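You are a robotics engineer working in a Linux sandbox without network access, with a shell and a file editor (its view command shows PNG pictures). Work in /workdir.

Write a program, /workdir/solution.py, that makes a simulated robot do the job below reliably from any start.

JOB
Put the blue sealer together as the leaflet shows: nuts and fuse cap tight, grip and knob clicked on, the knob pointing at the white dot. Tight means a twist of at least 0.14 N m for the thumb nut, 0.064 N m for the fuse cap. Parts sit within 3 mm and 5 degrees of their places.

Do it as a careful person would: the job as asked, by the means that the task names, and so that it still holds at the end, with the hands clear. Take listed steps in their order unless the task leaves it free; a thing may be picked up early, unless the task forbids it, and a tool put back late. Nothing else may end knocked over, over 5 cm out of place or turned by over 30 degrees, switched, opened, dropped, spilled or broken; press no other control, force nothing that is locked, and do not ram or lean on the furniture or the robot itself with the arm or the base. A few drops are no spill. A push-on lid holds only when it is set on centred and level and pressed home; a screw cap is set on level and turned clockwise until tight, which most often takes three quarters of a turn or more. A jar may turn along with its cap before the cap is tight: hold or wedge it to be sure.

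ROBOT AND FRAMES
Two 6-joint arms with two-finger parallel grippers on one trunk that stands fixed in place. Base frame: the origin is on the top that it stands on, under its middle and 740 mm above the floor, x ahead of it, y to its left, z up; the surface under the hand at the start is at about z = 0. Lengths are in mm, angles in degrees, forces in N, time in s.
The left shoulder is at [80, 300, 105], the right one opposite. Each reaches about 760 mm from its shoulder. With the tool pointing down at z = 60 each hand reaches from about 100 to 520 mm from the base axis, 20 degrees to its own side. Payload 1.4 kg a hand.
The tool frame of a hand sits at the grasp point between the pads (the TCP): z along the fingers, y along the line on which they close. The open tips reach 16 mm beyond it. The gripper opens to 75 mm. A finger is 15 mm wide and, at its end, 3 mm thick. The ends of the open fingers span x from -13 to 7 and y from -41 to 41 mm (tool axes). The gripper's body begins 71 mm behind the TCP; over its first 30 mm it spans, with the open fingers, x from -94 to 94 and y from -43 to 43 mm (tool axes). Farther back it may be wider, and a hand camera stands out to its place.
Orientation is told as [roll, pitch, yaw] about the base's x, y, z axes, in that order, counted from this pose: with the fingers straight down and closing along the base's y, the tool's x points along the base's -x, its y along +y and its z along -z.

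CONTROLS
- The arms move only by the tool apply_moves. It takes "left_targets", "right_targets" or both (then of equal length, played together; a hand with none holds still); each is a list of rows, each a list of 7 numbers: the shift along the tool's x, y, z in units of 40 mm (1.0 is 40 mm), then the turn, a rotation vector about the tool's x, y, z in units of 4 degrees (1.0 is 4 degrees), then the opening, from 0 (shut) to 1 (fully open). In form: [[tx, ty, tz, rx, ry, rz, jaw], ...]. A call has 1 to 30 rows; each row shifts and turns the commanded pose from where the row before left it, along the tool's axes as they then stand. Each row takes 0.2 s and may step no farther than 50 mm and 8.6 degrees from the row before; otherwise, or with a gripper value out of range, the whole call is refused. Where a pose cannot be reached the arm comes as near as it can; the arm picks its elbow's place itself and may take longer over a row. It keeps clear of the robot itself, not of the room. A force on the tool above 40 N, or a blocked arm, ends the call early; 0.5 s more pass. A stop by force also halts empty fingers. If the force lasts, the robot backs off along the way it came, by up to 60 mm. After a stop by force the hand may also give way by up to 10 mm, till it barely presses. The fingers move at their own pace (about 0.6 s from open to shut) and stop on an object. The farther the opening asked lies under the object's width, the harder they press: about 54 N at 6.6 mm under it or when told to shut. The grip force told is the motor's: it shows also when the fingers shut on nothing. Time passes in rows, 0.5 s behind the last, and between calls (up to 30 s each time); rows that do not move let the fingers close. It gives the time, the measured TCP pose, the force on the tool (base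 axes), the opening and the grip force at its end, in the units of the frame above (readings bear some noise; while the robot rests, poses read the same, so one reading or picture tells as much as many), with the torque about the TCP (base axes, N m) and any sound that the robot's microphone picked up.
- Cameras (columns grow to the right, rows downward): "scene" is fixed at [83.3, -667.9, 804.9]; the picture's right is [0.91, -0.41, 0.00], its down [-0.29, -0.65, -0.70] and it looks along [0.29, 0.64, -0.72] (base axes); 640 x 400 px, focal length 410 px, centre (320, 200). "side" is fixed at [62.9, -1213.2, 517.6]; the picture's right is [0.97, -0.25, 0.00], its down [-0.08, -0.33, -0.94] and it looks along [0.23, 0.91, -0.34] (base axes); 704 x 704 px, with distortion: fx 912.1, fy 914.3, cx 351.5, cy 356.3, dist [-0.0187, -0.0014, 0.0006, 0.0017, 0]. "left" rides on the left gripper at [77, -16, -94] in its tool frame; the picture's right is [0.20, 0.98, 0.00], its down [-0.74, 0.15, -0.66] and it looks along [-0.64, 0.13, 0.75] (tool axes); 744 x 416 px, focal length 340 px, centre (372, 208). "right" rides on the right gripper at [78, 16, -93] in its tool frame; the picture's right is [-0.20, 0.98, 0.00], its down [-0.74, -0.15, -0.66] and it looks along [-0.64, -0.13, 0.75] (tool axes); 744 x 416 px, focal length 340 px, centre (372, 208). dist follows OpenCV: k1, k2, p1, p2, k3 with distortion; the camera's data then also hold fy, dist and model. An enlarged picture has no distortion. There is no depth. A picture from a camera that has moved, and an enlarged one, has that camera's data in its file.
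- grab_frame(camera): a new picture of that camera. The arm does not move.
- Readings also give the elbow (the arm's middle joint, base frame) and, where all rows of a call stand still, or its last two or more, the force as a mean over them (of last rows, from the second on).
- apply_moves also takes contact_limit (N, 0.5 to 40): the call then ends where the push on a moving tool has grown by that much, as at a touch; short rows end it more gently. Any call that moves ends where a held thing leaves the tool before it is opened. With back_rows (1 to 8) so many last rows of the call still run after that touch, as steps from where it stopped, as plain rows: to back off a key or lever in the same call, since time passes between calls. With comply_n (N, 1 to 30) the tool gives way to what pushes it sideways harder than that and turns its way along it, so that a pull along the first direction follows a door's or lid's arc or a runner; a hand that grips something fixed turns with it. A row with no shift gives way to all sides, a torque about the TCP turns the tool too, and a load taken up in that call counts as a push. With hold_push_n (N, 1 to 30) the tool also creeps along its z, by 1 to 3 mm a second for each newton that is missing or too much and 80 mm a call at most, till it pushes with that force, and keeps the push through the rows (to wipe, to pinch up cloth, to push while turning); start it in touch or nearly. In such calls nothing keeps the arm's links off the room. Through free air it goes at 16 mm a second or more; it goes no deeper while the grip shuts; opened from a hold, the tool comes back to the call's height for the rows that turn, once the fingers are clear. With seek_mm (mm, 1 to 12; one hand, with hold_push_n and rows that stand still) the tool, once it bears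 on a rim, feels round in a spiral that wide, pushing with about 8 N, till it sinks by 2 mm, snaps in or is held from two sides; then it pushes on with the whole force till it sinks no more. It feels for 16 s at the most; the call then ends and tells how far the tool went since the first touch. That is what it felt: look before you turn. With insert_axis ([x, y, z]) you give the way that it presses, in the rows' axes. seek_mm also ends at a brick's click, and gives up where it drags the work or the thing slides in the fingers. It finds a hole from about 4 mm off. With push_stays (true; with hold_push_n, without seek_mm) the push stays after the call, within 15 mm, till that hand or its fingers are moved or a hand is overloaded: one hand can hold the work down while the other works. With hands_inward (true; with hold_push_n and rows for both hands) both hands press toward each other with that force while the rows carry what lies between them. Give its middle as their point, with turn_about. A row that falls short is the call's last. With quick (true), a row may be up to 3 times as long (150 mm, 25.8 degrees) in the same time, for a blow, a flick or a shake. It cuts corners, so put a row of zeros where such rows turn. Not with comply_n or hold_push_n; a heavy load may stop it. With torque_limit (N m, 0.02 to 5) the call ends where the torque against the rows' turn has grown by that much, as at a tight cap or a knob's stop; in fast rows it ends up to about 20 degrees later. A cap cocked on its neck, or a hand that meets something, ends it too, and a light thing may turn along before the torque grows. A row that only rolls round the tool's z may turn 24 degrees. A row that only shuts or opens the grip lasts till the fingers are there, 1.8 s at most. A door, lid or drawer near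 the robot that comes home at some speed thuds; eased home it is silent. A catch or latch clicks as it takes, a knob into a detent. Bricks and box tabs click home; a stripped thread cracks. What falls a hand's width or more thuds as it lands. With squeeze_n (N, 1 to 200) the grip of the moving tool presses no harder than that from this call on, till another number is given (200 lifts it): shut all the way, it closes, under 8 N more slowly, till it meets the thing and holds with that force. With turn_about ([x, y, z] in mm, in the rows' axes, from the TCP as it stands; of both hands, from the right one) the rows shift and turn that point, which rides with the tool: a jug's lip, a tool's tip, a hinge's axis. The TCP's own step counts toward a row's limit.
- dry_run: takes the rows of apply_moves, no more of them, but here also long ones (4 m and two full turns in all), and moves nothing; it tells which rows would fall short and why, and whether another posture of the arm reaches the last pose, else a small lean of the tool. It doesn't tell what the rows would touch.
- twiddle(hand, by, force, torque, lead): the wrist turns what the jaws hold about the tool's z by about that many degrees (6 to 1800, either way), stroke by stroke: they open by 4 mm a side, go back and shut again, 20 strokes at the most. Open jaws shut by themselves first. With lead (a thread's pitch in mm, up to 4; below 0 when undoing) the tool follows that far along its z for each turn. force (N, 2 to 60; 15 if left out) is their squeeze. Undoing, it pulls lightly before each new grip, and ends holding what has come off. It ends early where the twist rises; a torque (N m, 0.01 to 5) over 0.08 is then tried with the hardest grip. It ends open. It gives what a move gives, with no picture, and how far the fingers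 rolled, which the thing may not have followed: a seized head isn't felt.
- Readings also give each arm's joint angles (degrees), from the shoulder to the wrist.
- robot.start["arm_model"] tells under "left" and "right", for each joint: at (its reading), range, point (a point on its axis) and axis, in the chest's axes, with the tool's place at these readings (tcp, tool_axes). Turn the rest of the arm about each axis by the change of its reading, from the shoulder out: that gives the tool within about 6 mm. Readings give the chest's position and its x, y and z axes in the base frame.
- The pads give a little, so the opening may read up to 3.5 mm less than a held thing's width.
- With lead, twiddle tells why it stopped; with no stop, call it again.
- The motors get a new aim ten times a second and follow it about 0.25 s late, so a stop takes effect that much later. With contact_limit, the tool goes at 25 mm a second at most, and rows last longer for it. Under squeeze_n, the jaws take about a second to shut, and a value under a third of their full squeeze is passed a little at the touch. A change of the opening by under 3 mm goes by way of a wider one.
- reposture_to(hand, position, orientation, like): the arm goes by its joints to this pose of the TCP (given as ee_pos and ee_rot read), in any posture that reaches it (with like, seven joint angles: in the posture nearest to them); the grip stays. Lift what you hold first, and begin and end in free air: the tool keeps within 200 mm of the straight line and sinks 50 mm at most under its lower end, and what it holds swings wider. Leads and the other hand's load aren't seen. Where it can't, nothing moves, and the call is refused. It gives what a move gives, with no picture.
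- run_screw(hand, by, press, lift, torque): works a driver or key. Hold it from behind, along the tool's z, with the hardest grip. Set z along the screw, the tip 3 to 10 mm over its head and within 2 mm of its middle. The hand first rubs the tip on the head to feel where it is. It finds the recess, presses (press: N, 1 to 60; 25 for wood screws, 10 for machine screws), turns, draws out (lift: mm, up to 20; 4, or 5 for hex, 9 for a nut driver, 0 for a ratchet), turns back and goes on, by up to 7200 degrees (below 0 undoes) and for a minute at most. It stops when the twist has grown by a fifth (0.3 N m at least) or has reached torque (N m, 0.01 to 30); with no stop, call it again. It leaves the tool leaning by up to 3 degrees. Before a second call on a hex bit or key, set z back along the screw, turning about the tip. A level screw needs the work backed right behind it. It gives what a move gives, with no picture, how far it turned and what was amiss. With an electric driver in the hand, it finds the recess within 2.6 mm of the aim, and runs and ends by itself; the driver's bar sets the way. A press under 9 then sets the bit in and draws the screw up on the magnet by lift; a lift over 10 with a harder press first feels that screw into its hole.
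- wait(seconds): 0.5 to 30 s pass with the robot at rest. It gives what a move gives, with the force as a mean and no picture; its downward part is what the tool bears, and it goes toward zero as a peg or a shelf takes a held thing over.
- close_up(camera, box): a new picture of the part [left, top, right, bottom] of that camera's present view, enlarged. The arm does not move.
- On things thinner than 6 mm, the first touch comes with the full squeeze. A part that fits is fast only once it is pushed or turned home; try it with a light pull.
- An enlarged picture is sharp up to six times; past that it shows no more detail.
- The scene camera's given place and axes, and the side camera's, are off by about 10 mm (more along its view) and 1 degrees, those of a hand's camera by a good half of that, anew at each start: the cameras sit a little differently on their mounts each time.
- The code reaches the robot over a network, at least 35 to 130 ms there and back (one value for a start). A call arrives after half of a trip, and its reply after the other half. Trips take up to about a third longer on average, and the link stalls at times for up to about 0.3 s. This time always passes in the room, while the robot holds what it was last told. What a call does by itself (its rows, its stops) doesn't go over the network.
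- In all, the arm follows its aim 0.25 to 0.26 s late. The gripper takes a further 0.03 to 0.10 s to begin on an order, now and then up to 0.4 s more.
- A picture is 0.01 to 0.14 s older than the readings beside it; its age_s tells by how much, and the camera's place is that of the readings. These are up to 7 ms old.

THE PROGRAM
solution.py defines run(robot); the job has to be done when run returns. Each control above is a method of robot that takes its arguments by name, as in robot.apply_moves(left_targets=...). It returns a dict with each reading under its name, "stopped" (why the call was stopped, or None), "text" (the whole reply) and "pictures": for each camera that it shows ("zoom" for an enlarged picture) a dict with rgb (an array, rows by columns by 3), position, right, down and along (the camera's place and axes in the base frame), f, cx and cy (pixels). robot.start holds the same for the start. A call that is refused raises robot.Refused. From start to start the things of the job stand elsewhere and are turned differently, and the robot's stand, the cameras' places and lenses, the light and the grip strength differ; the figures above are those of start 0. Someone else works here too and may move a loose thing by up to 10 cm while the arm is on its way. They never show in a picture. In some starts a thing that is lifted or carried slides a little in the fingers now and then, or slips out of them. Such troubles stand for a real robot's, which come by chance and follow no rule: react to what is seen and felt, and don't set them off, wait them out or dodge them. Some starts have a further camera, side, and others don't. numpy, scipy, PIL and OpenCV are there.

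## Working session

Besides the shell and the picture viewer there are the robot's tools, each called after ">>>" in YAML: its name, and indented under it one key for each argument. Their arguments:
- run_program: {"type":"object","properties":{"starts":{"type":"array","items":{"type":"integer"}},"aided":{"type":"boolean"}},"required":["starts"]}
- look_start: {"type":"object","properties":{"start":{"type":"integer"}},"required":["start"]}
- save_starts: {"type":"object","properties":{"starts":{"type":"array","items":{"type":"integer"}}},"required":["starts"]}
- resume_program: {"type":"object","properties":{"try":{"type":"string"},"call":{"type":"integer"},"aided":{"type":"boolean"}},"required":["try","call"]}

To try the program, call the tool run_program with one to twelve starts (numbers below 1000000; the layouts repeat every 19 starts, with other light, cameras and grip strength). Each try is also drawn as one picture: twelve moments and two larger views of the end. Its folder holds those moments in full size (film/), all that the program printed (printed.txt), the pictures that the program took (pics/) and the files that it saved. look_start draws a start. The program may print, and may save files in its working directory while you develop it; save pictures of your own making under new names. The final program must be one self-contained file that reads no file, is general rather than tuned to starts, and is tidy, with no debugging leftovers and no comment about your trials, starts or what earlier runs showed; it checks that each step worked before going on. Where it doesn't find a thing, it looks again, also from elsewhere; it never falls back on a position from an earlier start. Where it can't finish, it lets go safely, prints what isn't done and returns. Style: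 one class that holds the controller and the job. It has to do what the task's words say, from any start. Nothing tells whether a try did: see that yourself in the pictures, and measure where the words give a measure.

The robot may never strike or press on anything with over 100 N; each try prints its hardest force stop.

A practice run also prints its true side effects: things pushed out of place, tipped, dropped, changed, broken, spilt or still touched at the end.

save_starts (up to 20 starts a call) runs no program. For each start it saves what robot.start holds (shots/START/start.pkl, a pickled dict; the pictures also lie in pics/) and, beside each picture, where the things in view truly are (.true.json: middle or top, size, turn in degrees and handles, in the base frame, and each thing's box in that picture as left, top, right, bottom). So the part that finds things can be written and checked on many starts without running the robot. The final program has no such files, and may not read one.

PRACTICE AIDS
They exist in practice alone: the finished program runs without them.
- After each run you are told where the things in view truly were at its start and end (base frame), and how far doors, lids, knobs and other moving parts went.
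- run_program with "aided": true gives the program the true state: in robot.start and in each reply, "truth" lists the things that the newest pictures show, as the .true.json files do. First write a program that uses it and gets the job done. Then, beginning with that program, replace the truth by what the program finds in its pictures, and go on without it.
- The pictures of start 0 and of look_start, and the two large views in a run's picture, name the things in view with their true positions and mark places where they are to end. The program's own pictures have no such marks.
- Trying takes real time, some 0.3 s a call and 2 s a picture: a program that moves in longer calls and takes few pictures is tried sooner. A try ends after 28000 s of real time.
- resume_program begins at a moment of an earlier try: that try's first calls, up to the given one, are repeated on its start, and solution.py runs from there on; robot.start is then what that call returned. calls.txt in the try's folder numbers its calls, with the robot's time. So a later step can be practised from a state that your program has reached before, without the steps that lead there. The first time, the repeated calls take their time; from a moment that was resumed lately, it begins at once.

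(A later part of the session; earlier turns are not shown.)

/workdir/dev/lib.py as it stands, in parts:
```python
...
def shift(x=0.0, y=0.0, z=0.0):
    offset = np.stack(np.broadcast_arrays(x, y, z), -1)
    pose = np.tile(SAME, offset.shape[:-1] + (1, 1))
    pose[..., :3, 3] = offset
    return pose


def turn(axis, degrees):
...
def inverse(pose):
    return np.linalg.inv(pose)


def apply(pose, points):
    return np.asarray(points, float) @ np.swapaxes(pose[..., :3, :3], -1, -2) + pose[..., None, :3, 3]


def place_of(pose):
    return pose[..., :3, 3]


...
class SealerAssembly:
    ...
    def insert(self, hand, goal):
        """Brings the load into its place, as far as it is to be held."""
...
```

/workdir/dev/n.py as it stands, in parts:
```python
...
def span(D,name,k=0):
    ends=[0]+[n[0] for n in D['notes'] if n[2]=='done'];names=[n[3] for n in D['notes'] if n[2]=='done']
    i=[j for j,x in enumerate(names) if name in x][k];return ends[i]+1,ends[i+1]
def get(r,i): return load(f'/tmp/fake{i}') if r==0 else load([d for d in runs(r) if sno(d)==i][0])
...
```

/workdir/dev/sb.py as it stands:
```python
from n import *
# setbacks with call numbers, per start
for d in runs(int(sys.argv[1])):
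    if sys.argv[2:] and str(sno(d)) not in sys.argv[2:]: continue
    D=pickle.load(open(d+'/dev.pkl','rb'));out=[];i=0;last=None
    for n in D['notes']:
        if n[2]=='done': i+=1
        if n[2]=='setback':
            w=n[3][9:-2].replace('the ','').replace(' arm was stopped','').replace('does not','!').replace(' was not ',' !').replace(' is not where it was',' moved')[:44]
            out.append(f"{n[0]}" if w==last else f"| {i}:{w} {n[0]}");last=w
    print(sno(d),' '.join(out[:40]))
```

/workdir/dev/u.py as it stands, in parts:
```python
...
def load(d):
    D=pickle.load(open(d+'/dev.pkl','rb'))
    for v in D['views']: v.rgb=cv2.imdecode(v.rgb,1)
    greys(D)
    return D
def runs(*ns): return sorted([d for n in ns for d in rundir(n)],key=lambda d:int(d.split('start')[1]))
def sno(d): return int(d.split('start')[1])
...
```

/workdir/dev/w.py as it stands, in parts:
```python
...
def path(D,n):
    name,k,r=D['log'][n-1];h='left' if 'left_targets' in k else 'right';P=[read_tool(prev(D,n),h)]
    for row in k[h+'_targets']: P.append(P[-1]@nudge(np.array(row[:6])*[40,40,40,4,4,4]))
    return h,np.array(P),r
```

```bash
cd /workdir/src; cat b_vision.py
```

```text
# ---------------------------------------------------------------- bodies and pictures

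# What makes a material stand out from what lies round it: weights on the logarithms of red, green and blue.
TINTS = {"blue": (-1, 0, 1), "unblue": (1, 0, -1), "brass": (0.5, 0.5, -1), "tan": (0.5, 0.5, -1), "red": (1, -0.5, -0.5),
         "black": (-0.4, -0.4, -0.2), "white": (0.6, 0.4, 0), "grey": (0, 0, 0), "any": (0, 0, 0), None: (0, 0, 0)}
# The materials' own colours: the logarithms of red and of blue over green.
HUES = {"blue": (-0.45, 0.43), "brass": (0.21, -0.92), "tan": (0.24, -0.42), "red": (0.48, -0.35), "black": (0, 0), "grey": (0, 0),
        "white": (0, 0)}
LOGS = np.log(np.arange(256, dtype=np.float32) + 8)


def solid(corners, tint=None, soft=0.0, creases=False, weight=1.0):
    """A convex body: the hull of its corners, grown by `soft`. Without a tint it only hides things."""
    corners = np.asarray(corners, float)
    hull = ConvexHull(corners)
    face, gone = np.nonzero(hull.neighbors > np.arange(len(hull.neighbors))[:, None])
    one, other = hull.equations[face, :3], hull.equations[hull.neighbors[face, gone], :3]
    a, b = (corners[hull.simplices[face, (gone + k) % 3]] for k in (1, 2))
    cuts = (length(b - a) // 8 + 1).astype(int) * ((one * other).sum(1) < 0.99999)
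    edge = np.repeat(np.arange(len(cuts)), cuts)
    pieces = (b - a)[edge] / cuts[edge, None]
    starts = a[edge] + pieces * (np.arange(len(edge)) - (np.cumsum(cuts) - cuts)[edge])[:, None]
    low, high = corners.min(0) - soft, corners.max(0) + soft
    return SimpleNamespace(corners=corners, tint=tint, soft=soft, creases=creases, weight=weight, middle=(low + high) / 2,
                           half=(high - low) / 2, planes=np.unique(hull.equations.round(5), axis=0) - [0, 0, 0, soft],
                           starts=starts, pieces=pieces, one=one[edge], other=other[edge])


def box(x, y, z, tint=None, soft=0.0, **more):
    return solid(grid(*[(min(span) + soft, max(span) - soft) for span in (x, y, z)]), tint, soft, **more)


def lathe(at, profile, tint=None, axis=Z, **more):
    """A round body about the line through `at`; the profile lists (radius, height)."""
    corners = [(r * np.cos(a), r * np.sin(a), h) for r, h in profile for a in np.arange(36) * np.pi / 18]
    return solid(np.roll(corners, axis - Z, axis=1) + at, tint, **more)


def rod(at, radius, low, high, tint=None, bevel=0.0, **more):
    return lathe(at, [(radius, low), (radius, high - bevel), (radius - bevel, high)], tint, **more)


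def disc(at, radius, tint="any", **more):
    """A round mark, or the mouth of a hole."""
    return rod(at, radius, -0.02, 0.02, tint, **more)


def placed(bodies, pose, tinted=False):
    """The larger bodies of a model, moved to a pose; unless they are `tinted`, as mere obstacles."""
    return [solid(apply(pose, body.corners), body.tint if tinted else None, body.soft, body.creases) for body in bodies if body.half.min() > 0.3]


def edges_of(body, eye, focal, spacing):
    """Points about `spacing` pixels apart on the edges seen from `eye`, their normals, and which are on the rim."""
    rays = body.starts - eye
    first, second = (body.one * rays).sum(1) < 0, (body.other * rays).sum(1) < 0
    rim = first != second
    keep = np.flatnonzero(rim | first & second & ((body.one * body.other).sum(1) < 0.5) & body.creases)
    across = np.cross(body.pieces[keep], unit(rays[keep]))
    pixels = length(across) * focal / length(rays[keep])
    total = np.r_[0, np.cumsum(pixels)]
    marks = np.arange(spacing / 2, total[-1], spacing)
    i = np.searchsorted(total, marks) - 1
    edge = keep[i]
    normals = unit(across[i])
    normals *= np.sign((normals * (body.one + body.other)[edge]).sum(1))[:, None]
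    points = body.starts[edge] + body.pieces[edge] * ((marks - total[i]) / pixels[i])[:, None]
    return points + body.soft * normals * rim[edge, None], normals, rim[edge]


def hidden_by(body, eye, points, margin=0.0):
    far = length(points - eye)
    rays = (points - eye) / far[:, None]
    middle = body.middle - eye
    hit = middle @ middle - (rays @ middle) ** 2 < (length(body.half) + 2 * margin) ** 2
    if hit.any():
        slope = rays[hit] @ body.planes[:, :3].T
        cut = (margin - body.planes[:, :3] @ eye - body.planes[:, 3]) / np.where(abs(slope) < 1e-9, 1e-9, slope)
        enter, leave = np.where(slope <= -1e-9, cut, 0).max(1), np.where(slope > -1e-9, cut, np.inf).min(1)
        hit[hit] = (enter < leave) & (enter < far[hit] - 0.4)
    return hit


def hue_of(logs):
    return logs[..., ::2] - logs[..., 1:2]


def make_view(picture, camera, blockers=(), grey=(0, 0)):
    """A picture with its camera's pose, the things (bodies, pose, margin) that may block the sight and the hue of grey in it."""
    rgb = np.asarray(picture["rgb"], np.uint8)
    return SimpleNamespace(rgb=rgb, focal=picture["f"], centre=np.array([picture["cx"], picture["cy"]]) - 0.5,
                           size=np.array(rgb.shape[1::-1]), camera=camera, blockers=list(blockers), grey=grey)


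def fineness(view, pose):
    """How many pixels a millimetre spans at a pose."""
    return view.focal / length(place_of(view.camera) - place_of(pose))


def coarsened(view, pose):
    """The view, with no more than three pixels to a millimetre at a pose: the models are no finer than that."""
    scale = min(1, 3 / fineness(view, pose))
    rgb = cv2.resize(view.rgb, None, fx=scale, fy=scale, interpolation=cv2.INTER_AREA)
    return altered(view, rgb=rgb, focal=view.focal * scale, centre=(view.centre + 0.5) * scale - 0.5, size=np.array(rgb.shape[1::-1]))


def altered(view, **changes):
    return SimpleNamespace(**{**vars(view), **changes})


def project(view, points):
    local = apply(inverse(view.camera), points)
    return local[..., :2] / np.maximum(local[..., 2:], 1e-3) * view.focal + view.centre


def in_sight(view, points):
    pixels = project(view, points)
    seen = ((pixels > 3) & (pixels < view.size - 4)).all(1)
    for bodies, pose, margin in view.blockers:
        back = inverse(pose)
        eye, local = place_of(back @ view.camera), apply(back, points)
        for body in bodies:
            seen[seen] = ~hidden_by(body, eye, local[seen], margin)
    return seen


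def on_level(view, pixel, z):
    ray = view.camera[:3, :3] @ np.r_[(pixel - view.centre) / view.focal, 1]
    return place_of(view.camera) + ray * (z - view.camera[2, 3]) / min(ray[2], -0.05)


def sample(image, pixels):
    pixels = np.asarray(pixels, np.float32)
    return cv2.remap(np.float32(image), pixels[..., 0], pixels[..., 1], cv2.INTER_LINEAR, borderMode=cv2.BORDER_REPLICATE)


def outline(view, bodies, pose, spacing=4.0):
    """The edges of a model that a view should show: not those that are hidden or lie against their own material."""
    eye = place_of(inverse(pose) @ view.camera)
    found = {i: edges_of(body, eye, view.focal, spacing) for i, body in enumerate(bodies) if body.tint}
    owner = np.concatenate([np.full(len(edges[0]), i) for i, edges in found.items()])
    points, normals, rim = (np.concatenate(x) for x in zip(*found.values()))
    seen, tints = in_sight(view, apply(pose, points)), np.array([TINTS[body.tint] for body in bodies])[owner] * rim[:, None]
    behind = eye + 3 * (points + 0.5 * normals - eye)
    for i, body in enumerate(bodies):
        test = seen & (owner != i)
        alike = (tints[test] @ TINTS[body.tint] > 0) & (tints[test] == TINTS[body.tint]).all(1)
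        seen[test] = ~hidden_by(body, eye, np.where(alike[:, None], behind[test], points[test]))
    owner, points = owner[seen], points[seen]
    return SimpleNamespace(view=view, owner=owner, points=points, pixels=project(view, apply(pose, points)),
                           normals=unit(normals[seen] @ (inverse(view.camera) @ pose)[:2, :3].T),
                           weights=np.array([body.weight for body in bodies])[owner], tints=tints[seen], rim=rim[seen])


def trace(edges, reach):
    """Adds to an outline the edges that its picture shows across it, up to `reach` pixels away."""
    steps = np.arange(-reach - 3, reach + 4)
    lines = edges.pixels[:, None] + steps[:, None] * edges.normals[:, None]
    beside = edges.normals[:, None, ::-1] * [1, -1]
    colour = sum(np.split(sample(edges.view.rgb, np.vstack([lines + k * beside for k in (-1.2, 0, 1.2)])), 3)) / 3
    slope = length(colour[:, 3:-1] - colour[:, 1:-3])
    before, peak, after = slope[:, :-2], slope[:, 1:-1], slope[:, 2:]
    contrast = (peak / (colour[:, 3:-3].mean(2) + 25)) ** 2
    tint = np.einsum("nlc,nc->nl", np.log(colour + 8), edges.tints)
    stands_out = np.where(edges.tints.any(1)[:, None], np.clip((tint[:, :-6] - tint[:, 6:]) / 0.2, 0, 1), 1)
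    edges.strength = ((peak > before) & (peak >= after)) * stands_out * contrast / (contrast + 0.12 ** 2)
    edges.offsets = steps[3:-3] + np.clip((before - after) / np.minimum(2 * (before + after - 2 * peak), -1e-6), -0.5, 0.5)
    return edges


def match(edges, pose, blur, growth=0.0):
    """How far each point lies from its edge (pixels), with the rim grown a little, how surely, and how that changes with the pose."""
    local = inverse(edges.view.camera) @ pose
    points = apply(local, edges.points)
    flat = points[:, :2] / points[:, 2:]
    moved = ((flat * edges.view.focal + edges.view.centre - edges.pixels) * edges.normals).sum(1) + growth * edges.rim
    gaps = edges.offsets - moved[:, None]
    odds = edges.strength * np.exp(-0.5 * (gaps / blur) ** 2)
    total = odds.sum(1)
    push = np.c_[edges.normals, -(flat * edges.normals).sum(1)] * edges.view.focal / points[:, 2:] @ local[:3, :3]
    return (odds * gaps).sum(1) / (total + 1e-9), 1.2 * total / (total + 0.2), np.c_[push, np.radians(np.cross(edges.points, push))]


def fit(views, bodies, guess, slack, reach=6.0, start=None, axes=None):
    """Fits a model's edges to pictures. `slack` is how far the guess may be off along and about its axes (or those
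    of `axes`) and `reach` how many pixels to search. Gives the pose and the share of its edges that were met."""
    pose, growth = guess if start is None else start, np.zeros(len(views))
    spin = np.kron(np.eye(2), guess[:3, :3].T @ (guess if axes is None else axes)[:3, :3])
    # Each picture may show the rim a little larger or smaller than the model has it, which tells nothing of the distance.
    stiffness = block_diag(spin / np.square(slack) @ spin.T, *[(0.3 * fineness(view, guess)) ** -2 for view in views])
    for stage in np.geomspace(reach, 2.5, 2 + int(np.log2(reach / 2.5))):
        outlines = enumerate(outline(view, bodies, pose) for view in views)
        outlines = {i: trace(edges, int(1.5 * stage + 1)) for i, edges in outlines if len(edges.points)}
        if not outlines:
            return guess, 0.0
        weights = np.concatenate([edges.weights for edges in outlines.values()])
        rims = np.vstack([np.outer(edges.rim, np.eye(len(views))[i]) for i, edges in outlines.items()])
        for blur in np.geomspace(stage / 1.5, stage / 3, 6):
            gap, sure, change = map(np.concatenate, zip(*(match(edges, pose, blur, growth[i]) for i, edges in outlines.items())))
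            trust, change = sure * weights / (2 * blur) ** 2, np.c_[change, rims]
            pull = change.T @ (trust * gap) - stiffness @ np.r_[step_between(guess, pose), growth]
            step = np.linalg.solve(change.T * trust @ change + stiffness, pull)
            pose, growth = pose @ nudge(step[:6]), growth + step[6:]
    return pose, float(sure @ weights / max(weights.sum(), 60))


def edge_field(logs, tint, blur):
    """Which way a tint falls off at each pixel, as complex numbers up to 1; without a tint, with doubled angles."""
    level = cv2.GaussianBlur(logs @ np.float32(tint) if any(tint) else logs, (0, 0), blur)
    right, down = (cv2.Sobel(level, -1, k, 1 - k, scale=-(blur + 0.5) / 8) for k in (1, 0))
    if any(tint):
        size = np.sqrt(right ** 2 + down ** 2 + 0.08 ** 2)
        return cv2.merge([right / size, down / size]).view(np.complex64)[..., 0]
    xx, yy, xy = (product @ np.float32([0.3, 0.4, 0.3]) for product in (right * right, down * down, right * down))
    size = xx + yy + 0.04 ** 2
    return cv2.merge([(xx - yy) / size, 2 * xy / size]).view(np.complex64)[..., 0]


def search(views, bodies, pose, steps, blur, fewest=12, facing=None):
    """Of the poses that the steps lead to, the one whose edges the pictures bear out best, and how well (up to 1).
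    Edges may be made to count only as far as they are `facing` along a direction of the model."""
    poses, scores, total = pose @ nudge(steps), np.zeros(len(steps)), 0
    for view in views:
        edges, frames = outline(view, bodies, pose, 1.5 + 2 * blur), np.float32(inverse(view.camera) @ poses)
        if not len(edges.points):
            continue
        if facing is not None:
            edges.weights *= (unit(project(view, apply(pose, edges.points + facing)) - edges.pixels) * edges.normals).sum(1) ** 2
        total += edges.weights.sum()
        x, y, z = (frames[:, row] @ np.float32(np.c_[edges.points, np.ones(len(edges.points))]).T for row in range(3))
        u, v = ((p / z * view.focal + float(middle + 1.5)).clip(0, int(size) + 1).astype(np.int32)
                for p, middle, size in zip((x, y), view.centre, view.size))
        left, top = (max(0, p.min() - 3 - int(3 * blur)) for p in (u, v))
        logs = LOGS[view.rgb[top:v.max() + 3 + int(3 * blur), left:u.max() + 3 + int(3 * blur)]]
        cells = (v - top) * (logs.shape[1] + 2) + u - left
        for tint in np.unique(edges.tints, axis=0):
            some = (edges.tints == tint).all(1)
            normals = (edges.normals[some] @ [1, -1j]) ** (1 if any(tint) else 2) * edges.weights[some]
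            scores += (np.pad(edge_field(logs, tint, blur), 1).take(cells[:, some]) @ np.complex64(normals)).real
    return poses[scores.argmax()], scores.max() / max(total, fewest)


def agreement(view, bodies, pose, blur):
    return search([view], bodies, pose, np.zeros((1, 6)), blur)[1]


def steps_round(pose, view, across, depth=(0,), tilt=(0,), yaw=(0,), along=None):
    """Trial steps from a pose: along and across the thing, up and down the line of sight, and turns."""
    steps = grid(across if along is None else along, across, depth, tilt, tilt, yaw)
    steps[:, :3] = steps[:, :3] * [1, 1, 0] + steps[:, 2:3] * unit(place_of(inverse(pose) @ view.camera))
    return steps


def spaced(limit, step):
    return np.arange(-(limit // step), limit // step + 1) * float(step)


def flattened(views, area, level, scale):
    """The pictures laid flat at a level (logarithms of their colours), each with its share in every cell."""
    xs, ys = (np.arange(*span, scale) for span in area)
    coarse = grid(ys[2::5], xs[2::5], [level])[:, [1, 0, 2]]
    cells = np.array([(scale, 0, xs[0]), (0, scale, ys[0]), (0, 0, level), (0, 0, 1)])
    flats, worths = [], []
    for view in views:
        sight = place_of(view.camera) - coarse
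        worth = (in_sight(view, coarse) * unit(sight)[:, 2].clip(0) ** 3 * (300 / length(sight)) ** 2).reshape(len(ys[2::5]), -1)
        if worth.any():
            lens = np.array([(view.focal, 0, view.centre[0], 0), (0, view.focal, view.centre[1], 0), (0, 0, 1, 0)])
            flats.append(cv2.warpPerspective(LOGS[view.rgb], lens @ inverse(view.camera) @ cells, (len(xs), len(ys)),
                                             flags=cv2.WARP_INVERSE_MAP | cv2.INTER_LINEAR, borderMode=cv2.BORDER_REPLICATE))
            worths.append(cv2.resize(cv2.erode(np.float32(worth), np.ones((2, 2))), (len(xs), len(ys))))
    total = sum(worths) + 0.01
    return [(flat, worth / total) for flat, worth in zip(flats, worths)]


def scan(views, bodies, rest, area, period, count):
    """The likeliest places on the table for a model that lies as `rest` says, with their scores.
    The pictures are laid flat at the height of its outline, which is then tried at every place and turn."""
    above = SimpleNamespace(camera=shift(0, 0, 3000) @ turn(X, 180), focal=3000, centre=np.array([500, 500]),
                            size=np.array([1000, 1000]), blockers=[])
    edges = outline(above, bodies, rest, 2)
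    points = apply(rest, edges.points)
    level, radius = np.median(points[:, 2]), length(points[:, :2]).max()
    scale = max(1.5, radius / 32)
    near = abs(points[:, 2] - level) < 12
    spots, normals = points[near, :2] @ [1, 1j] / scale, edges.normals[near] @ [1, -1j]
    tints, weights = edges.tints[near], edges.weights[near] / edges.weights[near].sum()
    flats = flattened(views, area, level, scale)
    if not flats:
        return []
    size, half = flats[0][1].shape, int(radius / scale) + 2
    shape = [fft.next_fast_len(side + half) for side in size]
    spectra = {tuple(tint): fft.fft2(sum(edge_field(logs, tint, 0.9) * share for logs, share in flats), shape)
               for tint in np.unique(tints, axis=0)}
    best, yaws = np.zeros(size), np.zeros(size)
    for yaw in np.arange(0, max(period, 1), np.degrees(2 * scale / radius)):
        spin, product = np.exp(1j * np.radians(yaw)), 0
        for tint, spectrum in spectra.items():
            some = (tints == tint).all(1)
            at, stamp = (spots[some] * spin).round(), np.zeros(shape, np.complex64)
            np.add.at(stamp, (at.imag.astype(int), at.real.astype(int)), weights[some] * (normals[some] * spin) ** (1 if any(tint) else 2))
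            product = product + spectrum * fft.fft2(stamp).conj()
        score = fft.ifft2(product).real[:size[0], :size[1]]
        best, yaws = np.maximum(best, score), np.where(score > best, yaw, yaws)
    peaks = np.argwhere((best == cv2.dilate(best, np.ones((half // 2 + 5,) * 2))) & (best > 0.1))
    peaks = sorted(map(tuple, peaks), key=lambda peak: -best[peak])[:count]
    return [(shift(area[0][0] + column * scale, area[1][0] + row * scale) @ turn(Z, yaws[row, column]) @ rest, best[row, column])
            for row, column in peaks]


def corners_of(bodies, inward=0.0):
    return np.vstack([body.middle + (body.half - inward).clip(0) * grid([-1, 1], [-1, 1], [-1, 1]) for body in bodies])


def distance_to(bodies, points):
    """How far points lie outside the boxes round some bodies."""
    beyond = [abs(points - body.middle) - body.half for body in bodies]
    return np.min([length(each.clip(0)) + each.max(-1).clip(None, 0) for each in beyond], 0)


def marks_of(bodies):
    """A few points that stand for a model: its middle, its ends or its corners, by its size."""
    corners = np.vstack([body.corners for body in bodies if body.tint])
    low, high = corners.min(0), corners.max(0)
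    return grid(*[(a, b) if b - a > 60 else [(a + b) / 2] for a, b in zip(low, high)])


def best_views(views, bodies, pose, count):
    """The views that show most of a model, from near and from above."""
    points = apply(pose, corners_of(bodies[:3], 3))
    points = np.vstack([points, (points + points.mean(0)) / 2])
    sights = np.array([place_of(view.camera) - points.mean(0) for view in views])
    worth = np.array([in_sight(view, points).mean() ** 3 * view.focal for view in views]) * unit(sights)[:, 2] / length(sights).clip(200)
    return [views[i] for i in np.argsort(-worth)[:count] if worth[i] > max(0.1, 0.3 * worth.max())]


def likeness(view, bodies, pose):
    """How well a picture shows a model at a pose: by its edges, its main colour and how much of it is in sight."""
    pixel, edges = fineness(view, pose), outline(view, bodies, pose)
    main = next(body for body in bodies if body.tint in HUES)
    rim = edges.rim & np.array([body.tint == main.tint for body in bodies])[edges.owner]
    coloured = 0.5
    if rim.any():
        inside, outside = (np.log(sample(view.rgb, (edges.pixels + mm * pixel * edges.normals)[None, rim])[0] + 8) for mm in (-2.5, 6))
        coloured = np.interp(np.median(length(hue_of(inside) - view.grey - HUES[main.tint])), [0.25, 0.5], [1, 0.4])
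        if main.tint == "black":
            coloured *= np.interp(np.median((inside - outside) @ TINTS["black"]), [0.12, 0.3], [0.4, 1])
    whole = outline(altered(view, blockers=[], centre=view.centre + 1000, size=view.size + 2000), bodies, pose)
    shown = min(1, edges.weights.sum() / (0.7 * whole.weights.sum() + 1e-9))
    return agreement(view, bodies, pose, max(0.7, 0.45 * pixel)) * coloured * shown
```

```bash
cd /workdir/dev; cat n.py; echo ------; cat st1.py; echo -----; cat harness.py; echo -----; cat drops.py x10.py x11.py; echo ----; cat rebuild.py; cat mk.sh
```

```text
from u import *
np.set_printoptions(precision=1)
def notes(D,a=0,b=1e9,skip=()):
    arr=[]
    for n in D['notes']:
        if not a<=n[0]<=b or n[2] in skip or n[2] in KINDS: continue
        if n[2]=='arrive':
            if n[3]==0: arr.append('|')
            arr.append(f'{n[4]:.1f}');continue
        if arr: print('   arr',' '.join(arr));arr=[]
        if n[2]=='misses': print('    miss',np.round(n[3:5],1),n[5]);continue
        if n[2]=='table' and n[3] is None: continue
        print(n[0],round(n[1]),*[(round(float(x),2) if isinstance(x,float) else [round(float(y),2) for y in x] if isinstance(x,list) else x) for x in n[2:] if not(isinstance(x,np.ndarray) and x.ndim>1 or isinstance(x,list) and isinstance(x[0],int) or x is None)])
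KINDS={k.name:k for k,_ in STEPS}
def pic(D,n,scale=1,which=(1,3)):
    V={v.n:v for v in D['views']};poses=[x for x in n[4:] if isinstance(x,np.ndarray) and x.ndim==2]
    if n[2]=='before': return [overlay(V[n[6]],[(KINDS[n[3]].bodies,poses[0])],scale)]
    return [overlay(V[k],[(BASE,poses[1]),(KINDS[n[3]].bodies,poses[0])],scale) for j,k in enumerate(n[6]) if j in which]
def span(D,name,k=0):
    ends=[0]+[n[0] for n in D['notes'] if n[2]=='done'];names=[n[3] for n in D['notes'] if n[2]=='done']
    i=[j for j,x in enumerate(names) if name in x][k];return ends[i]+1,ends[i+1]
def get(r,i): return load(f'/tmp/fake{i}') if r==0 else load([d for d in runs(r) if sno(d)==i][0])
def show(D,ns,name='s',scale=1,cols=2,which=(1,3)):
    sheet([im for n in D['notes'] if n[2] in('load','inspect','before') and n[0] in ns for im in pic(D,n,1,which)],cols,name,scale)

def calls(D,a,b,off=0):
    for i,(name,k,r) in enumerate(D['log'],1+off):
        if a<=i<=b and name=='apply_moves':
            h='left' if 'left_targets' in k else 'right'
            print(i,h[0],len(k[h+'_targets']),r['time'],r[h+'_ee_pos'],r[h+'_ee_rot'],r[h+'_wrist_force'],r[h+'_grip_width'],r[h+'_grasp_force'],r.get('heard') or '',(r['stopped'] or '')[:70],[x for x in r if 'reach' in x] or '')
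if __name__=='__main__':
    D=get(int(sys.argv[1]),int(sys.argv[2]));A=sys.argv[3:]
    a,b=(0,1e9) if not A else map(int,A[:2]) if A[0].isdigit() else span(D,A[0],int((A+[0])[1]));notes(D,a,b,('base',))
------
from n import *
import collections
S=collections.defaultdict(lambda:([],[]));E=collections.defaultdict(lambda:([],[]))
for r in (22,23,24):
  for d in runs(r):
    try: D=pickle.load(open(d+'/dev.pkl','rb'))
    except Exception as e: continue
    T=[(k+1,x['truth']) for k,(_,_,x) in enumerate(D['log']) if x.get('truth')]
    def near(n,name,p,back):
        c=[length((np.array(t['centre'])-p)[:2]) for k,ts in T if n-back<=k<=n for t in ts if t['name']==name]
        return min(c,default=999)
    fall=False
    for n in D['notes']:
        if n[2] in KINDS:
            S[n[2],n[0]>80][int(near(n[0],n[2],n[3],80)<30)].append(round(float(n[4]),2))
        if n[2]=='guess': fall=n[0]
        if n[2]=='examined':
            E[n[3],fall==n[0]][int(near(n[0],n[3],n[7],3)<14)].append(round(float(max(n[4])),2))
def q(x): x=sorted(x);return f"n{len(x)} "+' '.join(f'{v:.2f}'[1:] if v>=0 else '-' for v in (x if len(x)<12 else x[:6]+[x[len(x)//2]]+x[-4:]))
for nm,X in(('spot',S),('exam',E)):
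    for k in sorted(X): print(nm,k[0].split()[-1],int(k[1]),'T',q(X[k][1]),'| F',q(X[k][0]))
-----
import pickle, time, traceback
np.set_printoptions(precision=1, suppress=True, linewidth=170)
class Tap:
    def __init__(s, robot): s.robot = robot; s.start = robot.start; s.Refused = robot.Refused; s.n = 0; s.log = []; s.spent = {}
    def __getattr__(s, name):
        def f(**k):
            t = time.time(); r = getattr(s.robot, name)(**k); s.n += 1
            s.spent[name] = s.spent.get(name, 0) + time.time() - t
            s.log.append((name, k, {a: b for a, b in r.items() if a not in ('pictures',)}))
            return r
        return f
def packed(v):
    w = SimpleNamespace(**vars(v))
    if w.rgb.ndim == 3: w.rgb = cv2.imencode('.jpg', v.rgb, [cv2.IMWRITE_JPEG_QUALITY, 96, cv2.IMWRITE_JPEG_SAMPLING_FACTOR, cv2.IMWRITE_JPEG_SAMPLING_FACTOR_444])[1]
    return w
class Dev(SealerAssembly):
    views = []; notes = []
    def look(s, *a, **k):
        v = super().look(*a, **k); s.views.append(v); v.n = s.robot.n
        if len(s.views) > 9 and not any(s.views[-9] is w for w in s.survey_views): s.views[-9] = packed(s.views[-9])
        return v
    def note(s, *w): s.notes.append((s.robot.n, s.reply['time'], *w))
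    def dump(s):
        out = [packed(v) for v in s.views]
        pickle.dump(dict(notes=s.notes, fixtures=s.fixtures, limits=s.limits, parts=[(p.kind.name, p.pose) for p in s.parts], views=out, log=s.robot.log, offsets=s.offsets, roots=s.roots, mount=s.mount, base=s.base, start={k: v for k, v in s.robot.start.items()}), open('dev.pkl', 'wb'))
SHARED = {k.name: k for k, _ in STEPS} | dict(BOARD=BOARD, LEAFLET=LEAFLET)
class Pk(pickle.Pickler):
    def persistent_id(s, o): return next((n for n, k in SHARED.items() if k is o), None)
class Un(pickle.Unpickler):
    def persistent_load(s, n): return SHARED[n]
def checkpoint(s, **more):
    d = {k: v for k, v in vars(s).items() if k not in ('robot', 'survey_views', 'parts', 'load')}
    d['parts'] = [vars(p) for p in s.parts]; d['load'] = {h: None if p is None else s.parts.index(p) for h, p in s.load.items()}
    d['reply'] = {k: v for k, v in s.reply.items() if k != 'pictures'}
    Pk(open(f'state{s.robot.n}.pkl', 'wb')).dump((d, {**s.robot.start, 'pictures': {h: s.robot.start['pictures'][h] for h in SIDES}}, more, s.robot.n)); s.note('checkpoint', s.robot.n)
def restore(robot):
    import glob
    for f in sorted(glob.glob('/workdir/runs/*/state*.pkl'))[::-1]:
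        d, start, more, n = Un(open(f, 'rb')).load()
        if all(abs(np.subtract(d['reply'][h + '_ee_pos'], robot.start[h + '_ee_pos'])).max() < 6 for h in SIDES) and abs(d['reply']['time'] - robot.start['time']) < 20: break
    else: raise SystemError('no state')
    tap = Tap(robot); tap.start = start; tap.n = n; s = Dev(tap); vars(s).update(d); s.parts = [Part(**p) for p in d['parts']]
    s.load = {h: None if i is None else s.parts[i] for h, i in d['load'].items()}; s.more = more; s.reply = robot.start; return s
def run(robot):
    s = restore(robot) if robot.start['time'] > 1 else Dev(Tap(robot)); t = time.time()
    try: experiment(s)
    except Exception: traceback.print_exc()
    print('sim', round(s.reply['time']), 'cpu', round(time.process_time()), 'real', round(time.time() - t), {k: round(v) for k, v in s.robot.spent.items()}, 'calls', s.robot.n)
    s.dump()
def cached(s):
    import glob
    for f in sorted(glob.glob('/workdir/dev/cache/*.pkl')):
        D = pickle.load(open(f, 'rb'))
        if D['key'] == list(s.robot.start['left_ee_pos']) + list(s.robot.start['right_ee_pos']): break
    else:
        s.number = -1; s.calibrate(); s.survey(); return
    s.number = int(f.split('/')[-1][:-4])
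    for hand in SIDES: s.play(hand, [shift(z=25) @ s.aim[hand]]); s.park(hand)
    s.offsets, s.mount, s.roots, s.base, s.limits = D['offsets'], D['mount'], D['roots'], D['base'], D['limits']; s.limits[0, 2] = 0
    s.fixtures = [({2: LEAFLET, 6: BOARD}[n], p) for n, p in D['fixtures']]; s.first_mount = dict(s.mount)
    for p, (n, pose) in zip(s.parts, D['parts']): p.pose = pose
-----
def dropping(s, plan):
    """plan: {step index: 't' or 'b'}; the load is let fall on the way once"""
    insert = s.insert; rng = np.random.default_rng(s.number + 100)
    def f(hand, goal):
        where = plan.pop(s.step, None)
        if where:
            part = s.load[hand]; there = s.tool_for(hand, goal, 0)
            for _ in range(300):
                if where == 'b': t = shift(*rng.normal(size=2) * 14, part.kind.entry + rng.uniform(8, 30)) @ there
                else:
                    t = s.tool(hand).copy(); t[:3, 3] += np.r_[(place_of(there) - place_of(t))[:2] * rng.uniform(0, .7) + rng.normal(size=2) * 25, rng.uniform(15, 60)]
                    if s.gaps(place_of(t)[None] * [1, 1, 0], 0, s.parts, False)[0] < 10: continue
                t = t @ nudge([0, 0, 0, *rng.normal(size=3) * (5 if where == 'b' else 16)]); j = joints_for(s.roots[hand], t)
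                if s.leeway(hand, j) > 6 and s.clearance(hand, j, s.opening(hand) + 10, s.load_balls(hand))[0] > 5: break
            s.go(hand, j); w = s.opening(hand); s.grip(hand, w + 12); s.note('dropped', part.kind.name, where, place_of(s.tool(hand))); s.grip(hand, 0)
        return insert(hand, goal)
    s.insert = f
class Enough(Exception): pass
def steps(s, which, tries=4, most=280):
    look = s.look
    def f(*a, **k):
        if s.reply['time'] > s.until: raise Enough
        return look(*a, **k)
    s.look = f
    for s.step in which:
        kind, goal = STEPS[s.step]; t = time.process_time(); s.until = s.reply['time'] + most
        try: ok = s.persist(lambda: (s.install(kind, goal), s.set_done(s.done + [s.step])), tries)
        except Enough: ok = None
        except Exception: traceback.print_exc(); ok = None
        print('==', kind.name, ok, round(s.reply['time']), round(time.process_time() - t), flush=True)
        s.until = 1e9; s.note('done', kind.name, ok)
        if not ok: s.setbacks = 0; s.persist(s.recover, 1)
DROPS = {8: {0: 't', 1: 't', 2: 'b', 4: 'b'}, 12: {2: 't', 3: 't', 4: 't', 5: 't', 6: 'b'}, 13: {9: 't', 10: 't', 11: 't', 12: 't'},
         15: {9: 'b', 10: 'b', 11: 'b', 12: 'b'}, 17: {0: 'b', 1: 'b', 2: 't', 13: 't'}, 10: {2: 't', 10: 't', 11: 't', 13: 'b', 14: 't'}}
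def experiment(s):
    cached(s)
    if s.number in DROPS:
        plan = dict(DROPS[s.number]); dropping(s, plan); screw = s.screw
        s.screw = lambda part, goal: (_ for _ in ()).throw(StopIteration)
        install = s.install
        def f(kind, goal):
            try: install(kind, goal)
            except StopIteration:
                part = min((p for p in s.parts if p.kind is kind and p.pose is not None), key=lambda p: length(p.middle() - place_of(s.base @ goal)))
                s.parts.remove(part)
        s.install = f
        which = set(plan) | ({4, 12} if 13 in plan or 12 in plan else set())
        steps(s, sorted(which), 3, 230)
    else:
        steps(s, [4, 9, 10, 11, 12, 13, 14] if s.number >= 0 else [4, 5, 6, 7, 12, 13, 14], 3)
def experiment(s):
    install = s.install
    def f(kind, goal):
        t = s.reply['time']
        install(kind, goal); s.note('done', kind.name, True); s.times.append(f"{kind.name.split()[-1]}{s.reply['time'] - t:.0f}")
    s.install, s.times = f, []
    look = s.look
    def g(*a, **k):
        if s.reply['time'] > 3600: raise Enough
        return look(*a, **k)
    s.look = g
    try: s.assemble()
    except Enough: print('ENOUGH')
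    print(*s.times)
----
"""a controller in the state of a run's end of survey (from dev.pkl), for offline searches"""
from n import *
class R:
    class Refused(Exception): pass
def rebuilt(D):
    r=R();r.start=D['start'];s=SealerAssembly(r)
    s.offsets,s.roots,s.mount,s.base,s.limits=D['offsets'],D['roots'],D['mount'],D['base'],D['limits'].copy()
    s.fixtures=[({2:LEAFLET,6:BOARD}[len(b)],p) for b,p in D['fixtures']]
    return s
cd /workdir/dev; cat harness.py "$@" > /tmp/x.py; python build.py /tmp/x.py; python -m py_compile /workdir/solution.py
```

```bash
cd /workdir/dev; export OMP_NUM_THREADS=1; python sb.py 24 2>&1 | cut -c1-150
```

```text
38 | 3:left: out of reach 285 301 | 5:base !made out 527 | 6:there is no free way 601 | 11:fuse cap ! sit in fingers as it should 1013 | 12:fuse cap !
39 | 5:clamp strip slipped out of left hand 471 | 6:right: out of reach 535 | 11:fuse cap ! go in 1039
40 | 10:base !made out 912
41 | 2:thumb nut moved 235 | 5:clamp strip !caught 573 | 13:right: out of reach 1228
43 | 7:thumb nut moved 567 | 7:thumb nut slipped out of left hand 594 | 8:thumb nut !caught 743 782 819 | 8:thumb nut slipped out of left hand 853 | 8
44 | 1:fingers did not get round heating element 129 | 1:heating element !caught 174 | 9:fuse !found 1080 | 11:fuse cap is not down on its seat 1354 |
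46 | 0:insulating bar !caught 85 | 4:strip cover !caught 526 | 4:fingers did not get round strip cover 560 | 6:clamp strip !caught 696 | 6:right: out 
50 
51 | 14:left: out of reach 1259 | 14:palm grip ! sit right 1315
54 | 12:pressure arm ! sit right 1113 | 13:hinge pin slipped out of left hand 1163 | 14:right: out of reach 1246 | 14:palm grip ! go in 1416 | 14:base
55 | 5:fingers did not get round clamp strip 484 | 6:clamp strip slipped out of right hand 571 | 6:clamp strip !caught 590 | 13:hinge pin ! sit in fin
66 | 0:insulating bar !caught 117 | 0:insulating bar could not be taken in a way t 488 924 | 0:insulating bar !found 1003 | 0:insulating bar !caught 1
```

```bash
cd /workdir/dev; export OMP_NUM_THREADS=1; python st1.py 2>&1 | grep -E "^exam .* 1 |^spot .* 1 " | cut -c1-170; cat > /tmp/a.py <<'E'
from n import *
for d in runs(24):
    D=pickle.load(open(d+'/dev.pkl','rb'));L=D['log']
    for i,(name,k,r) in enumerate(L,1):
        ks=[x for x in r if 'reach' in x]
        if ks and any(n[2]=='setback' and 'reach' in n[3] and n[0]==i for n in D['notes']):
            h='left' if 'left_targets' in k else 'right'
            print(sno(d),i,h,len(k[h+'_targets']),r[h+'_ee_pos'],r[h+'_joint angles'],'prev',L[i-2][2].get(h+'_joint angles'),ks[0][:70],str(r[ks[0]])[:230])
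E
cp /tmp/a.py a_.py; python a_.py
```

```text
spot strip 1 T n176 - .04 .05 .07 .08 .09 .46 .87 .87 .88 .90 | F n1837 - - - - - - .16 .75 .76 .79 .79
spot fuse 1 T n1 .53 | F n0 
spot cap 1 T n0  | F n24 .11 .34 .35 .44 .47 .49 .55 .61 .62 .63 .65
spot element 1 T n6 .46 .48 .55 .65 .68 .81 | F n1 .52
spot pin 1 T n176 - - - - - - .23 .80 .82 .82 .83 | F n6640 - - - - - - .14 .64 .65 .66 .82
spot bar 1 T n4 .56 .79 .80 .86 | F n92 .13 .16 .18 .21 .21 .23 .36 .51 .52 .54 .61
spot grip 1 T n19 - - .04 .05 .05 .05 .07 .34 .35 .64 .83 | F n53 .02 .03 .03 .04 .04 .04 .07 .15 .17 .21 .29
spot arm 1 T n4 .60 .64 .73 .82 | F n0 
spot cover 1 T n16 .03 .06 .21 .30 .45 .48 .61 .70 .80 .88 .89 | F n77 .01 .02 .02 .02 .02 .03 .10 .38 .41 .42 .56
spot nut 1 T n145 .00 .01 .02 .02 .03 .03 .51 .91 .92 .93 .96 | F n519 - - - .00 .00 .00 .09 .52 .59 .67 .75
exam strip 1 T n32 .32 .50 .53 .54 .54 .57 .68 .83 .83 .85 .91 | F n14 .18 .19 .26 .28 .32 .32 .39 .50 .59 .62 .71
exam cap 1 T n0  | F n10 .16 .44 .49 .50 .51 .52 .54 .58 .61 .71
exam element 1 T n2 .81 .85 | F n0 
exam pin 1 T n25 .45 .57 .58 .63 .64 .65 .73 .83 .83 .87 .88 | F n52 .10 .11 .11 .11 .12 .12 .22 .33 .33 .34 .34
exam bar 1 T n5 .63 .79 .80 .89 .90 | F n25 .16 .21 .23 .24 .26 .27 .36 .46 .46 .49 .53
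exam grip 1 T n4 .64 .67 .81 .95 | F n0 
exam arm 1 T n1 .81 | F n0 
exam cover 1 T n8 .36 .36 .39 .69 .71 .75 .83 .86 | F n0 
exam nut 1 T n23 .20 .34 .41 .43 .45 .47 .77 .91 .92 .92 .93 | F n2 .08 .09
38 285 left 5 [246.9, -189.0, 58.1] [68.4, 49.9, 0.0, 48.8, 60.9, 79.3, -34.3] prev [67.6, 49.7, 0.0, 49.2, 60.8, 78.7, -34.1] left hand out of reach, approached as far as the arm can row 1 (row 1: the arm would meet the other arm; short by 5.0 mm and 1.0 degrees)
38 301 left 5 [247.6, -184.4, 57.2] [68.3, 47.4, 0.0, 53.7, 56.6, 83.4, -19.6] prev [67.9, 47.0, 0.0, 53.7, 56.7, 83.1, -19.3] left hand out of reach, approached as far as the arm can row 1 (row 1: the arm would meet the other arm; short by 6.0 mm and 1.0 degrees)
39 535 right 5 [584.7, -157.6, 85.9] [14.7, 62.8, 0.0, 18.2, 75.5, 85.5, -10.7] prev None right hand out of reach, approached as far as the arm can row 1 (row 1: the arm can't take that pose from this posture; short by 11.0 mm and 2.0 degrees)
41 1228 right 17 [316.0, 248.4, 305.7] [60.8, 48.0, 0.0, 15.6, 55.7, 86.9, 53.6] prev None right hand out of reach, approached as far as the arm can row 1 (row 1: the arm is stretched; short by 20.0 mm and 2.0 degrees)
46 701 right 12 [542.3, -124.5, 91.8] [20.5, 62.0, 0.0, 17.0, 84.3, 85.0, -24.9] prev [20.5, 62.1, 0.0, 16.9, 84.3, 85.1, -24.8] right hand out of reach, approached as far as the arm can row 1 (row 1: joint 4 at its end (1 is at the shoulder); short by 13.0 mm and 4.0 degrees)
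51 1259 left 9 [199.0, -153.7, 99.3] [69.2, 45.9, 0.0, 45.8, 79.7, 92.8, 64.2] prev None left hand out of reach, approached as far as the arm can row 9 (row 9: the arm would meet the other arm; short by 13.0 mm and 7.0 degrees)
54 1246 right 21 [518.1, 152.3, 270.2] [40.4, 51.6, 0.0, 20.6, 51.2, 59.2, -91.2] prev [-1.3, -38.8, 0.0, 106.9, 70.9, 90.7, -3.3] right hand out of reach, approached as far as the arm can row 20 (row 20: the arm is stretched; short by 25.0 mm and 5.0 degrees)
```

```bash
cd /workdir/dev; export OMP_NUM_THREADS=1; cat > a_.py <<'E'
from n import *
for d in runs(24):
    D=pickle.load(open(d+'/dev.pkl','rb'));L=D['log']
    try: a,b=span(D,'palm')
    except Exception: continue
    B=[t for _,_,r in L if r.get('truth') for t in r['truth'] if 'base' in t['name'] or 'sealer' in t['name']]
    print('==',sno(d))
    last=None
    for i,(name,k,r) in enumerate(L,1):
        if i<a or not r.get('truth'): continue
        T={t['name']:t for t in r['truth']}
        bs=[t for t in r['truth'] if t['name'].startswith('sealer') or t['name']=='base']
        if bs: B=bs
        base=shift(*B[-1]['centre'][:2])@turn(Z,B[-1]['yaw'] if 'yaw' in B[-1] else B[-1]['turn'])@shift(-20,24,50)
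        o=[]
        for nm in('pressure arm','palm grip'):
            if nm in T:
                p=apply(inverse(base),T[nm]['centre'])[0]
                if p[2]<90 and abs(p[1])<30: o.append(f"{nm[-4:]} {p[0]:.0f},{p[1]:.0f},{p[2]:.0f}")
        if o and o!=last and len(o)==2: print('  ',i,*o);last=o
        for n in D['notes']:
            if n[0]==i and n[2]=='inspect': print('     inspect',i,n[3],round(n[4],2),np.round(place_of(inverse(n[8])@n[7]),1))
E
python - <<'E'
import sys;sys.path.insert(0,'/workdir/dev')
from n import *
D=get(24,51);print([r['truth'][:3] for _,_,r in D['log'] if r.get('truth')][-1])
E
python a_.py 2>&1 | head -120
```

```text
[{'name': 'sealer base', 'centre': [362.0, 134.0, 45.0], 'size': [290.0, 128.0, 90.0], 'yaw': -90.0, 'tilt': 0, 'foot_top_z': [0.0, 90.0]}, {'name': 'insulating bar', 'centre': [386.0, 155.0, 57.0], 'size': [140.0, 14.0, 14.0], 'yaw': 90.0, 'tilt': 0, 'foot_top_z': [50.0, 64.0]}, {'name': 'heating element', 'centre': [386.0, 154.0, 62.0], 'size': [200.0, 16.0, 8.0], 'yaw': 90.0, 'tilt': 0, 'foot_top_z': [58.0, 66.0]}]
== 39
     inspect 1395 pressure arm 0.82 [13.  -0.3 17. ]
   1418  arm 12,-0,40 grip -110,-5,77
   1419  arm 12,-0,40 grip -110,-3,80
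   1424  arm 12,-0,40 grip -109,-2,80
   1425  arm 12,-0,40 grip -109,-2,78
   1430  arm 12,-0,40 grip -109,-2,80
   1431  arm 12,-0,40 grip -109,-2,79
   1436  arm 12,1,40 grip -110,-1,76
   1441  arm 12,2,40 grip -110,0,76
   1442  arm 12,-0,40 grip -109,-2,68
   1445  arm 12,-0,40 grip -109,-1,68
   1446  arm 12,-0,40 grip -110,-2,66
   1447  arm 11,-0,40 grip -110,-2,66
   1448  arm 11,-0,40 grip -110,-1,66
   1451  arm 11,-0,40 grip -110,-2,66
   1452  arm 11,-0,40 grip -110,-1,66
   1454  arm 11,-0,40 grip -110,-3,66
     inspect 1461 palm grip 0.65 [-108.9   -1.4   52.9]
   1470  arm 12,-0,40 grip -109,-2,66
== 40
     inspect 1267 pressure arm 0.74 [14.2  0.6 16.1]
   1312  arm 14,0,40 grip -107,-0,80
   1313  arm 14,0,40 grip -107,-0,79
   1317  arm 14,0,40 grip -108,-1,69
   1320  arm 14,0,40 grip -108,-1,67
   1321  arm 13,0,40 grip -108,-2,66
   1323  arm 13,0,40 grip -108,-1,66
     inspect 1333 palm grip 0.79 [-107.7    0.4   52.4]
== 41
     inspect 1397 pressure arm 0.77 [13.7 -0.2 16.2]
   1420  arm 13,0,40 grip -106,0,79
   1421  arm 13,0,40 grip -107,1,80
   1422  arm 13,0,40 grip -110,-0,79
   1423  arm 13,0,40 grip -109,-1,79
   1424  arm 13,0,40 grip -108,0,79
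   1429  arm 13,0,40 grip -108,0,69
   1432  arm 13,0,40 grip -108,0,68
   1433  arm 13,0,40 grip -108,0,65
   1434  arm 13,0,40 grip -108,0,66
   1435  arm 12,0,40 grip -109,1,66
   1438  arm 12,0,40 grip -108,0,66
     inspect 1445 palm grip 0.69 [-108.7   -0.8   53. ]
== 44
     inspect 1556 pressure arm 0.85 [13.6  0.1 16. ]
   1600  arm 13,0,40 grip -108,-2,80
   1601  arm 13,0,40 grip -107,0,78
   1602  arm 13,0,40 grip -107,-2,78
   1603  arm 13,0,40 grip -107,-1,80
   1606  arm 13,0,40 grip -107,-1,79
   1608  arm 13,0,40 grip -109,1,81
   1610  arm 13,0,40 grip -109,1,78
   1611  arm 13,0,40 grip -109,2,81
   1612  arm 13,0,40 grip -108,0,80
   1617  arm 13,-1,40 grip -109,3,75
   1618  arm 13,-1,40 grip -109,2,75
   1622  arm 14,0,40 grip -109,2,76
   1623  arm 14,0,40 grip -108,-1,69
   1626  arm 13,-2,40 grip -108,-5,69
   1630  arm 13,-1,40 grip -108,-4,68
   1631  arm 13,-2,40 grip -109,-2,67
   1632  arm 13,-1,40 grip -108,-2,67
   1634  arm 13,-1,40 grip -108,-1,67
   1635  arm 13,0,40 grip -108,-1,67
   1636  arm 14,0,40 grip -108,0,67
   1637  arm 14,0,40 grip -108,1,67
   1638  arm 14,1,40 grip -108,2,66
   1639  arm 14,1,40 grip -108,3,65
   1640  arm 14,1,40 grip -108,3,66
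   1641  arm 13,-2,43 grip -107,-2,71
   1644  arm 13,-3,42 grip -107,-3,70
   1645  arm 13,-3,42 grip -107,-4,70
   1653  arm 13,-3,42 grip -108,-4,70
   1659  arm 13,-3,40 grip -108,-5,66
     inspect 1666 palm grip 0.73 [-108.7   -3.9   52.7]
     inspect 1673 pressure arm 0.43 [15.2 -1.4 14.3]
     inspect 1681 palm grip 0.44 [-107.3   -3.6   50.3]
   1689  arm 12,-3,40 grip -109,-4,66
   1693  arm 12,-2,40 grip -109,-3,65
   1695  arm 12,-2,40 grip -109,-3,66
   1696  arm 12,-2,40 grip -109,-1,65
   1698  arm 12,-1,40 grip -109,-0,65
   1703  arm 13,-1,40 grip -108,-1,66
     inspect 1714 pressure arm 0.54 [13.5 -1.1 17.5]
     inspect 1722 palm grip 0.77 [-108.3    0.1   52.7]
== 46
     inspect 1467 pressure arm 0.76 [12.6  1.2 15.2]
   1491  arm 13,2,40 grip -106,3,81
   1492  arm 13,2,40 grip -109,2,82
   1493  arm 13,2,40 grip -109,3,81
   1498  arm 13,2,40 grip -109,2,68
   1499  arm 13,2,40 grip -108,2,68
   1500  arm 13,2,40 grip -109,2,67
   1501  arm 13,2,40 grip -108,2,67
   1502  arm 13,1,40 grip -109,1,65
   1503  arm 13,1,40 grip -109,1,66
   1507  arm 13,1,40 grip -108,1,66
     inspect 1514 palm grip 0.84 [-108.2    0.4   52.6]
== 50
     inspect 1196 pressure arm 0.67 [14.2  0.5 14.6]
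   1218  arm 13,1,40 grip -106,3,78
   1219  arm 13,1,40 grip -107,1,81
   1229  arm 13,-0,40 grip -108,2,76
   1235  arm 14,-0,40 grip -108,-1,69
   1238  arm 14,-0,40 grip -108,-0,67
   1239  arm 13,-0,40 grip -109,1,66
   1241  arm 13,-0,40 grip -108,1,66
   1247  arm 13,-0,40 grip -108,-0,66
   1250  arm 14,-0,40 grip -107,-0,66
   1253  arm 14,-1,40 grip -107,-1,66
     inspect 1260 palm grip 0.71 [-106.9   -0.9   52.8]
== 51
     inspect 1255 pressure arm 0.7 [14.  -0.1 17.2]
     inspect 1266 pressure arm 0.68 [14.2 -1.2 14.3]
   1288  arm 13,0,40 grip -107,-2,80
   1293  arm 13,0,40 grip -108,0,68
   1296  arm 13,0,40 grip -108,-1,68
   1297  arm 13,0,40 grip -108,1,66
   1298  arm 13,1,40 grip -108,1,66
   1299  arm 13,1,41 grip -108,1,66
```

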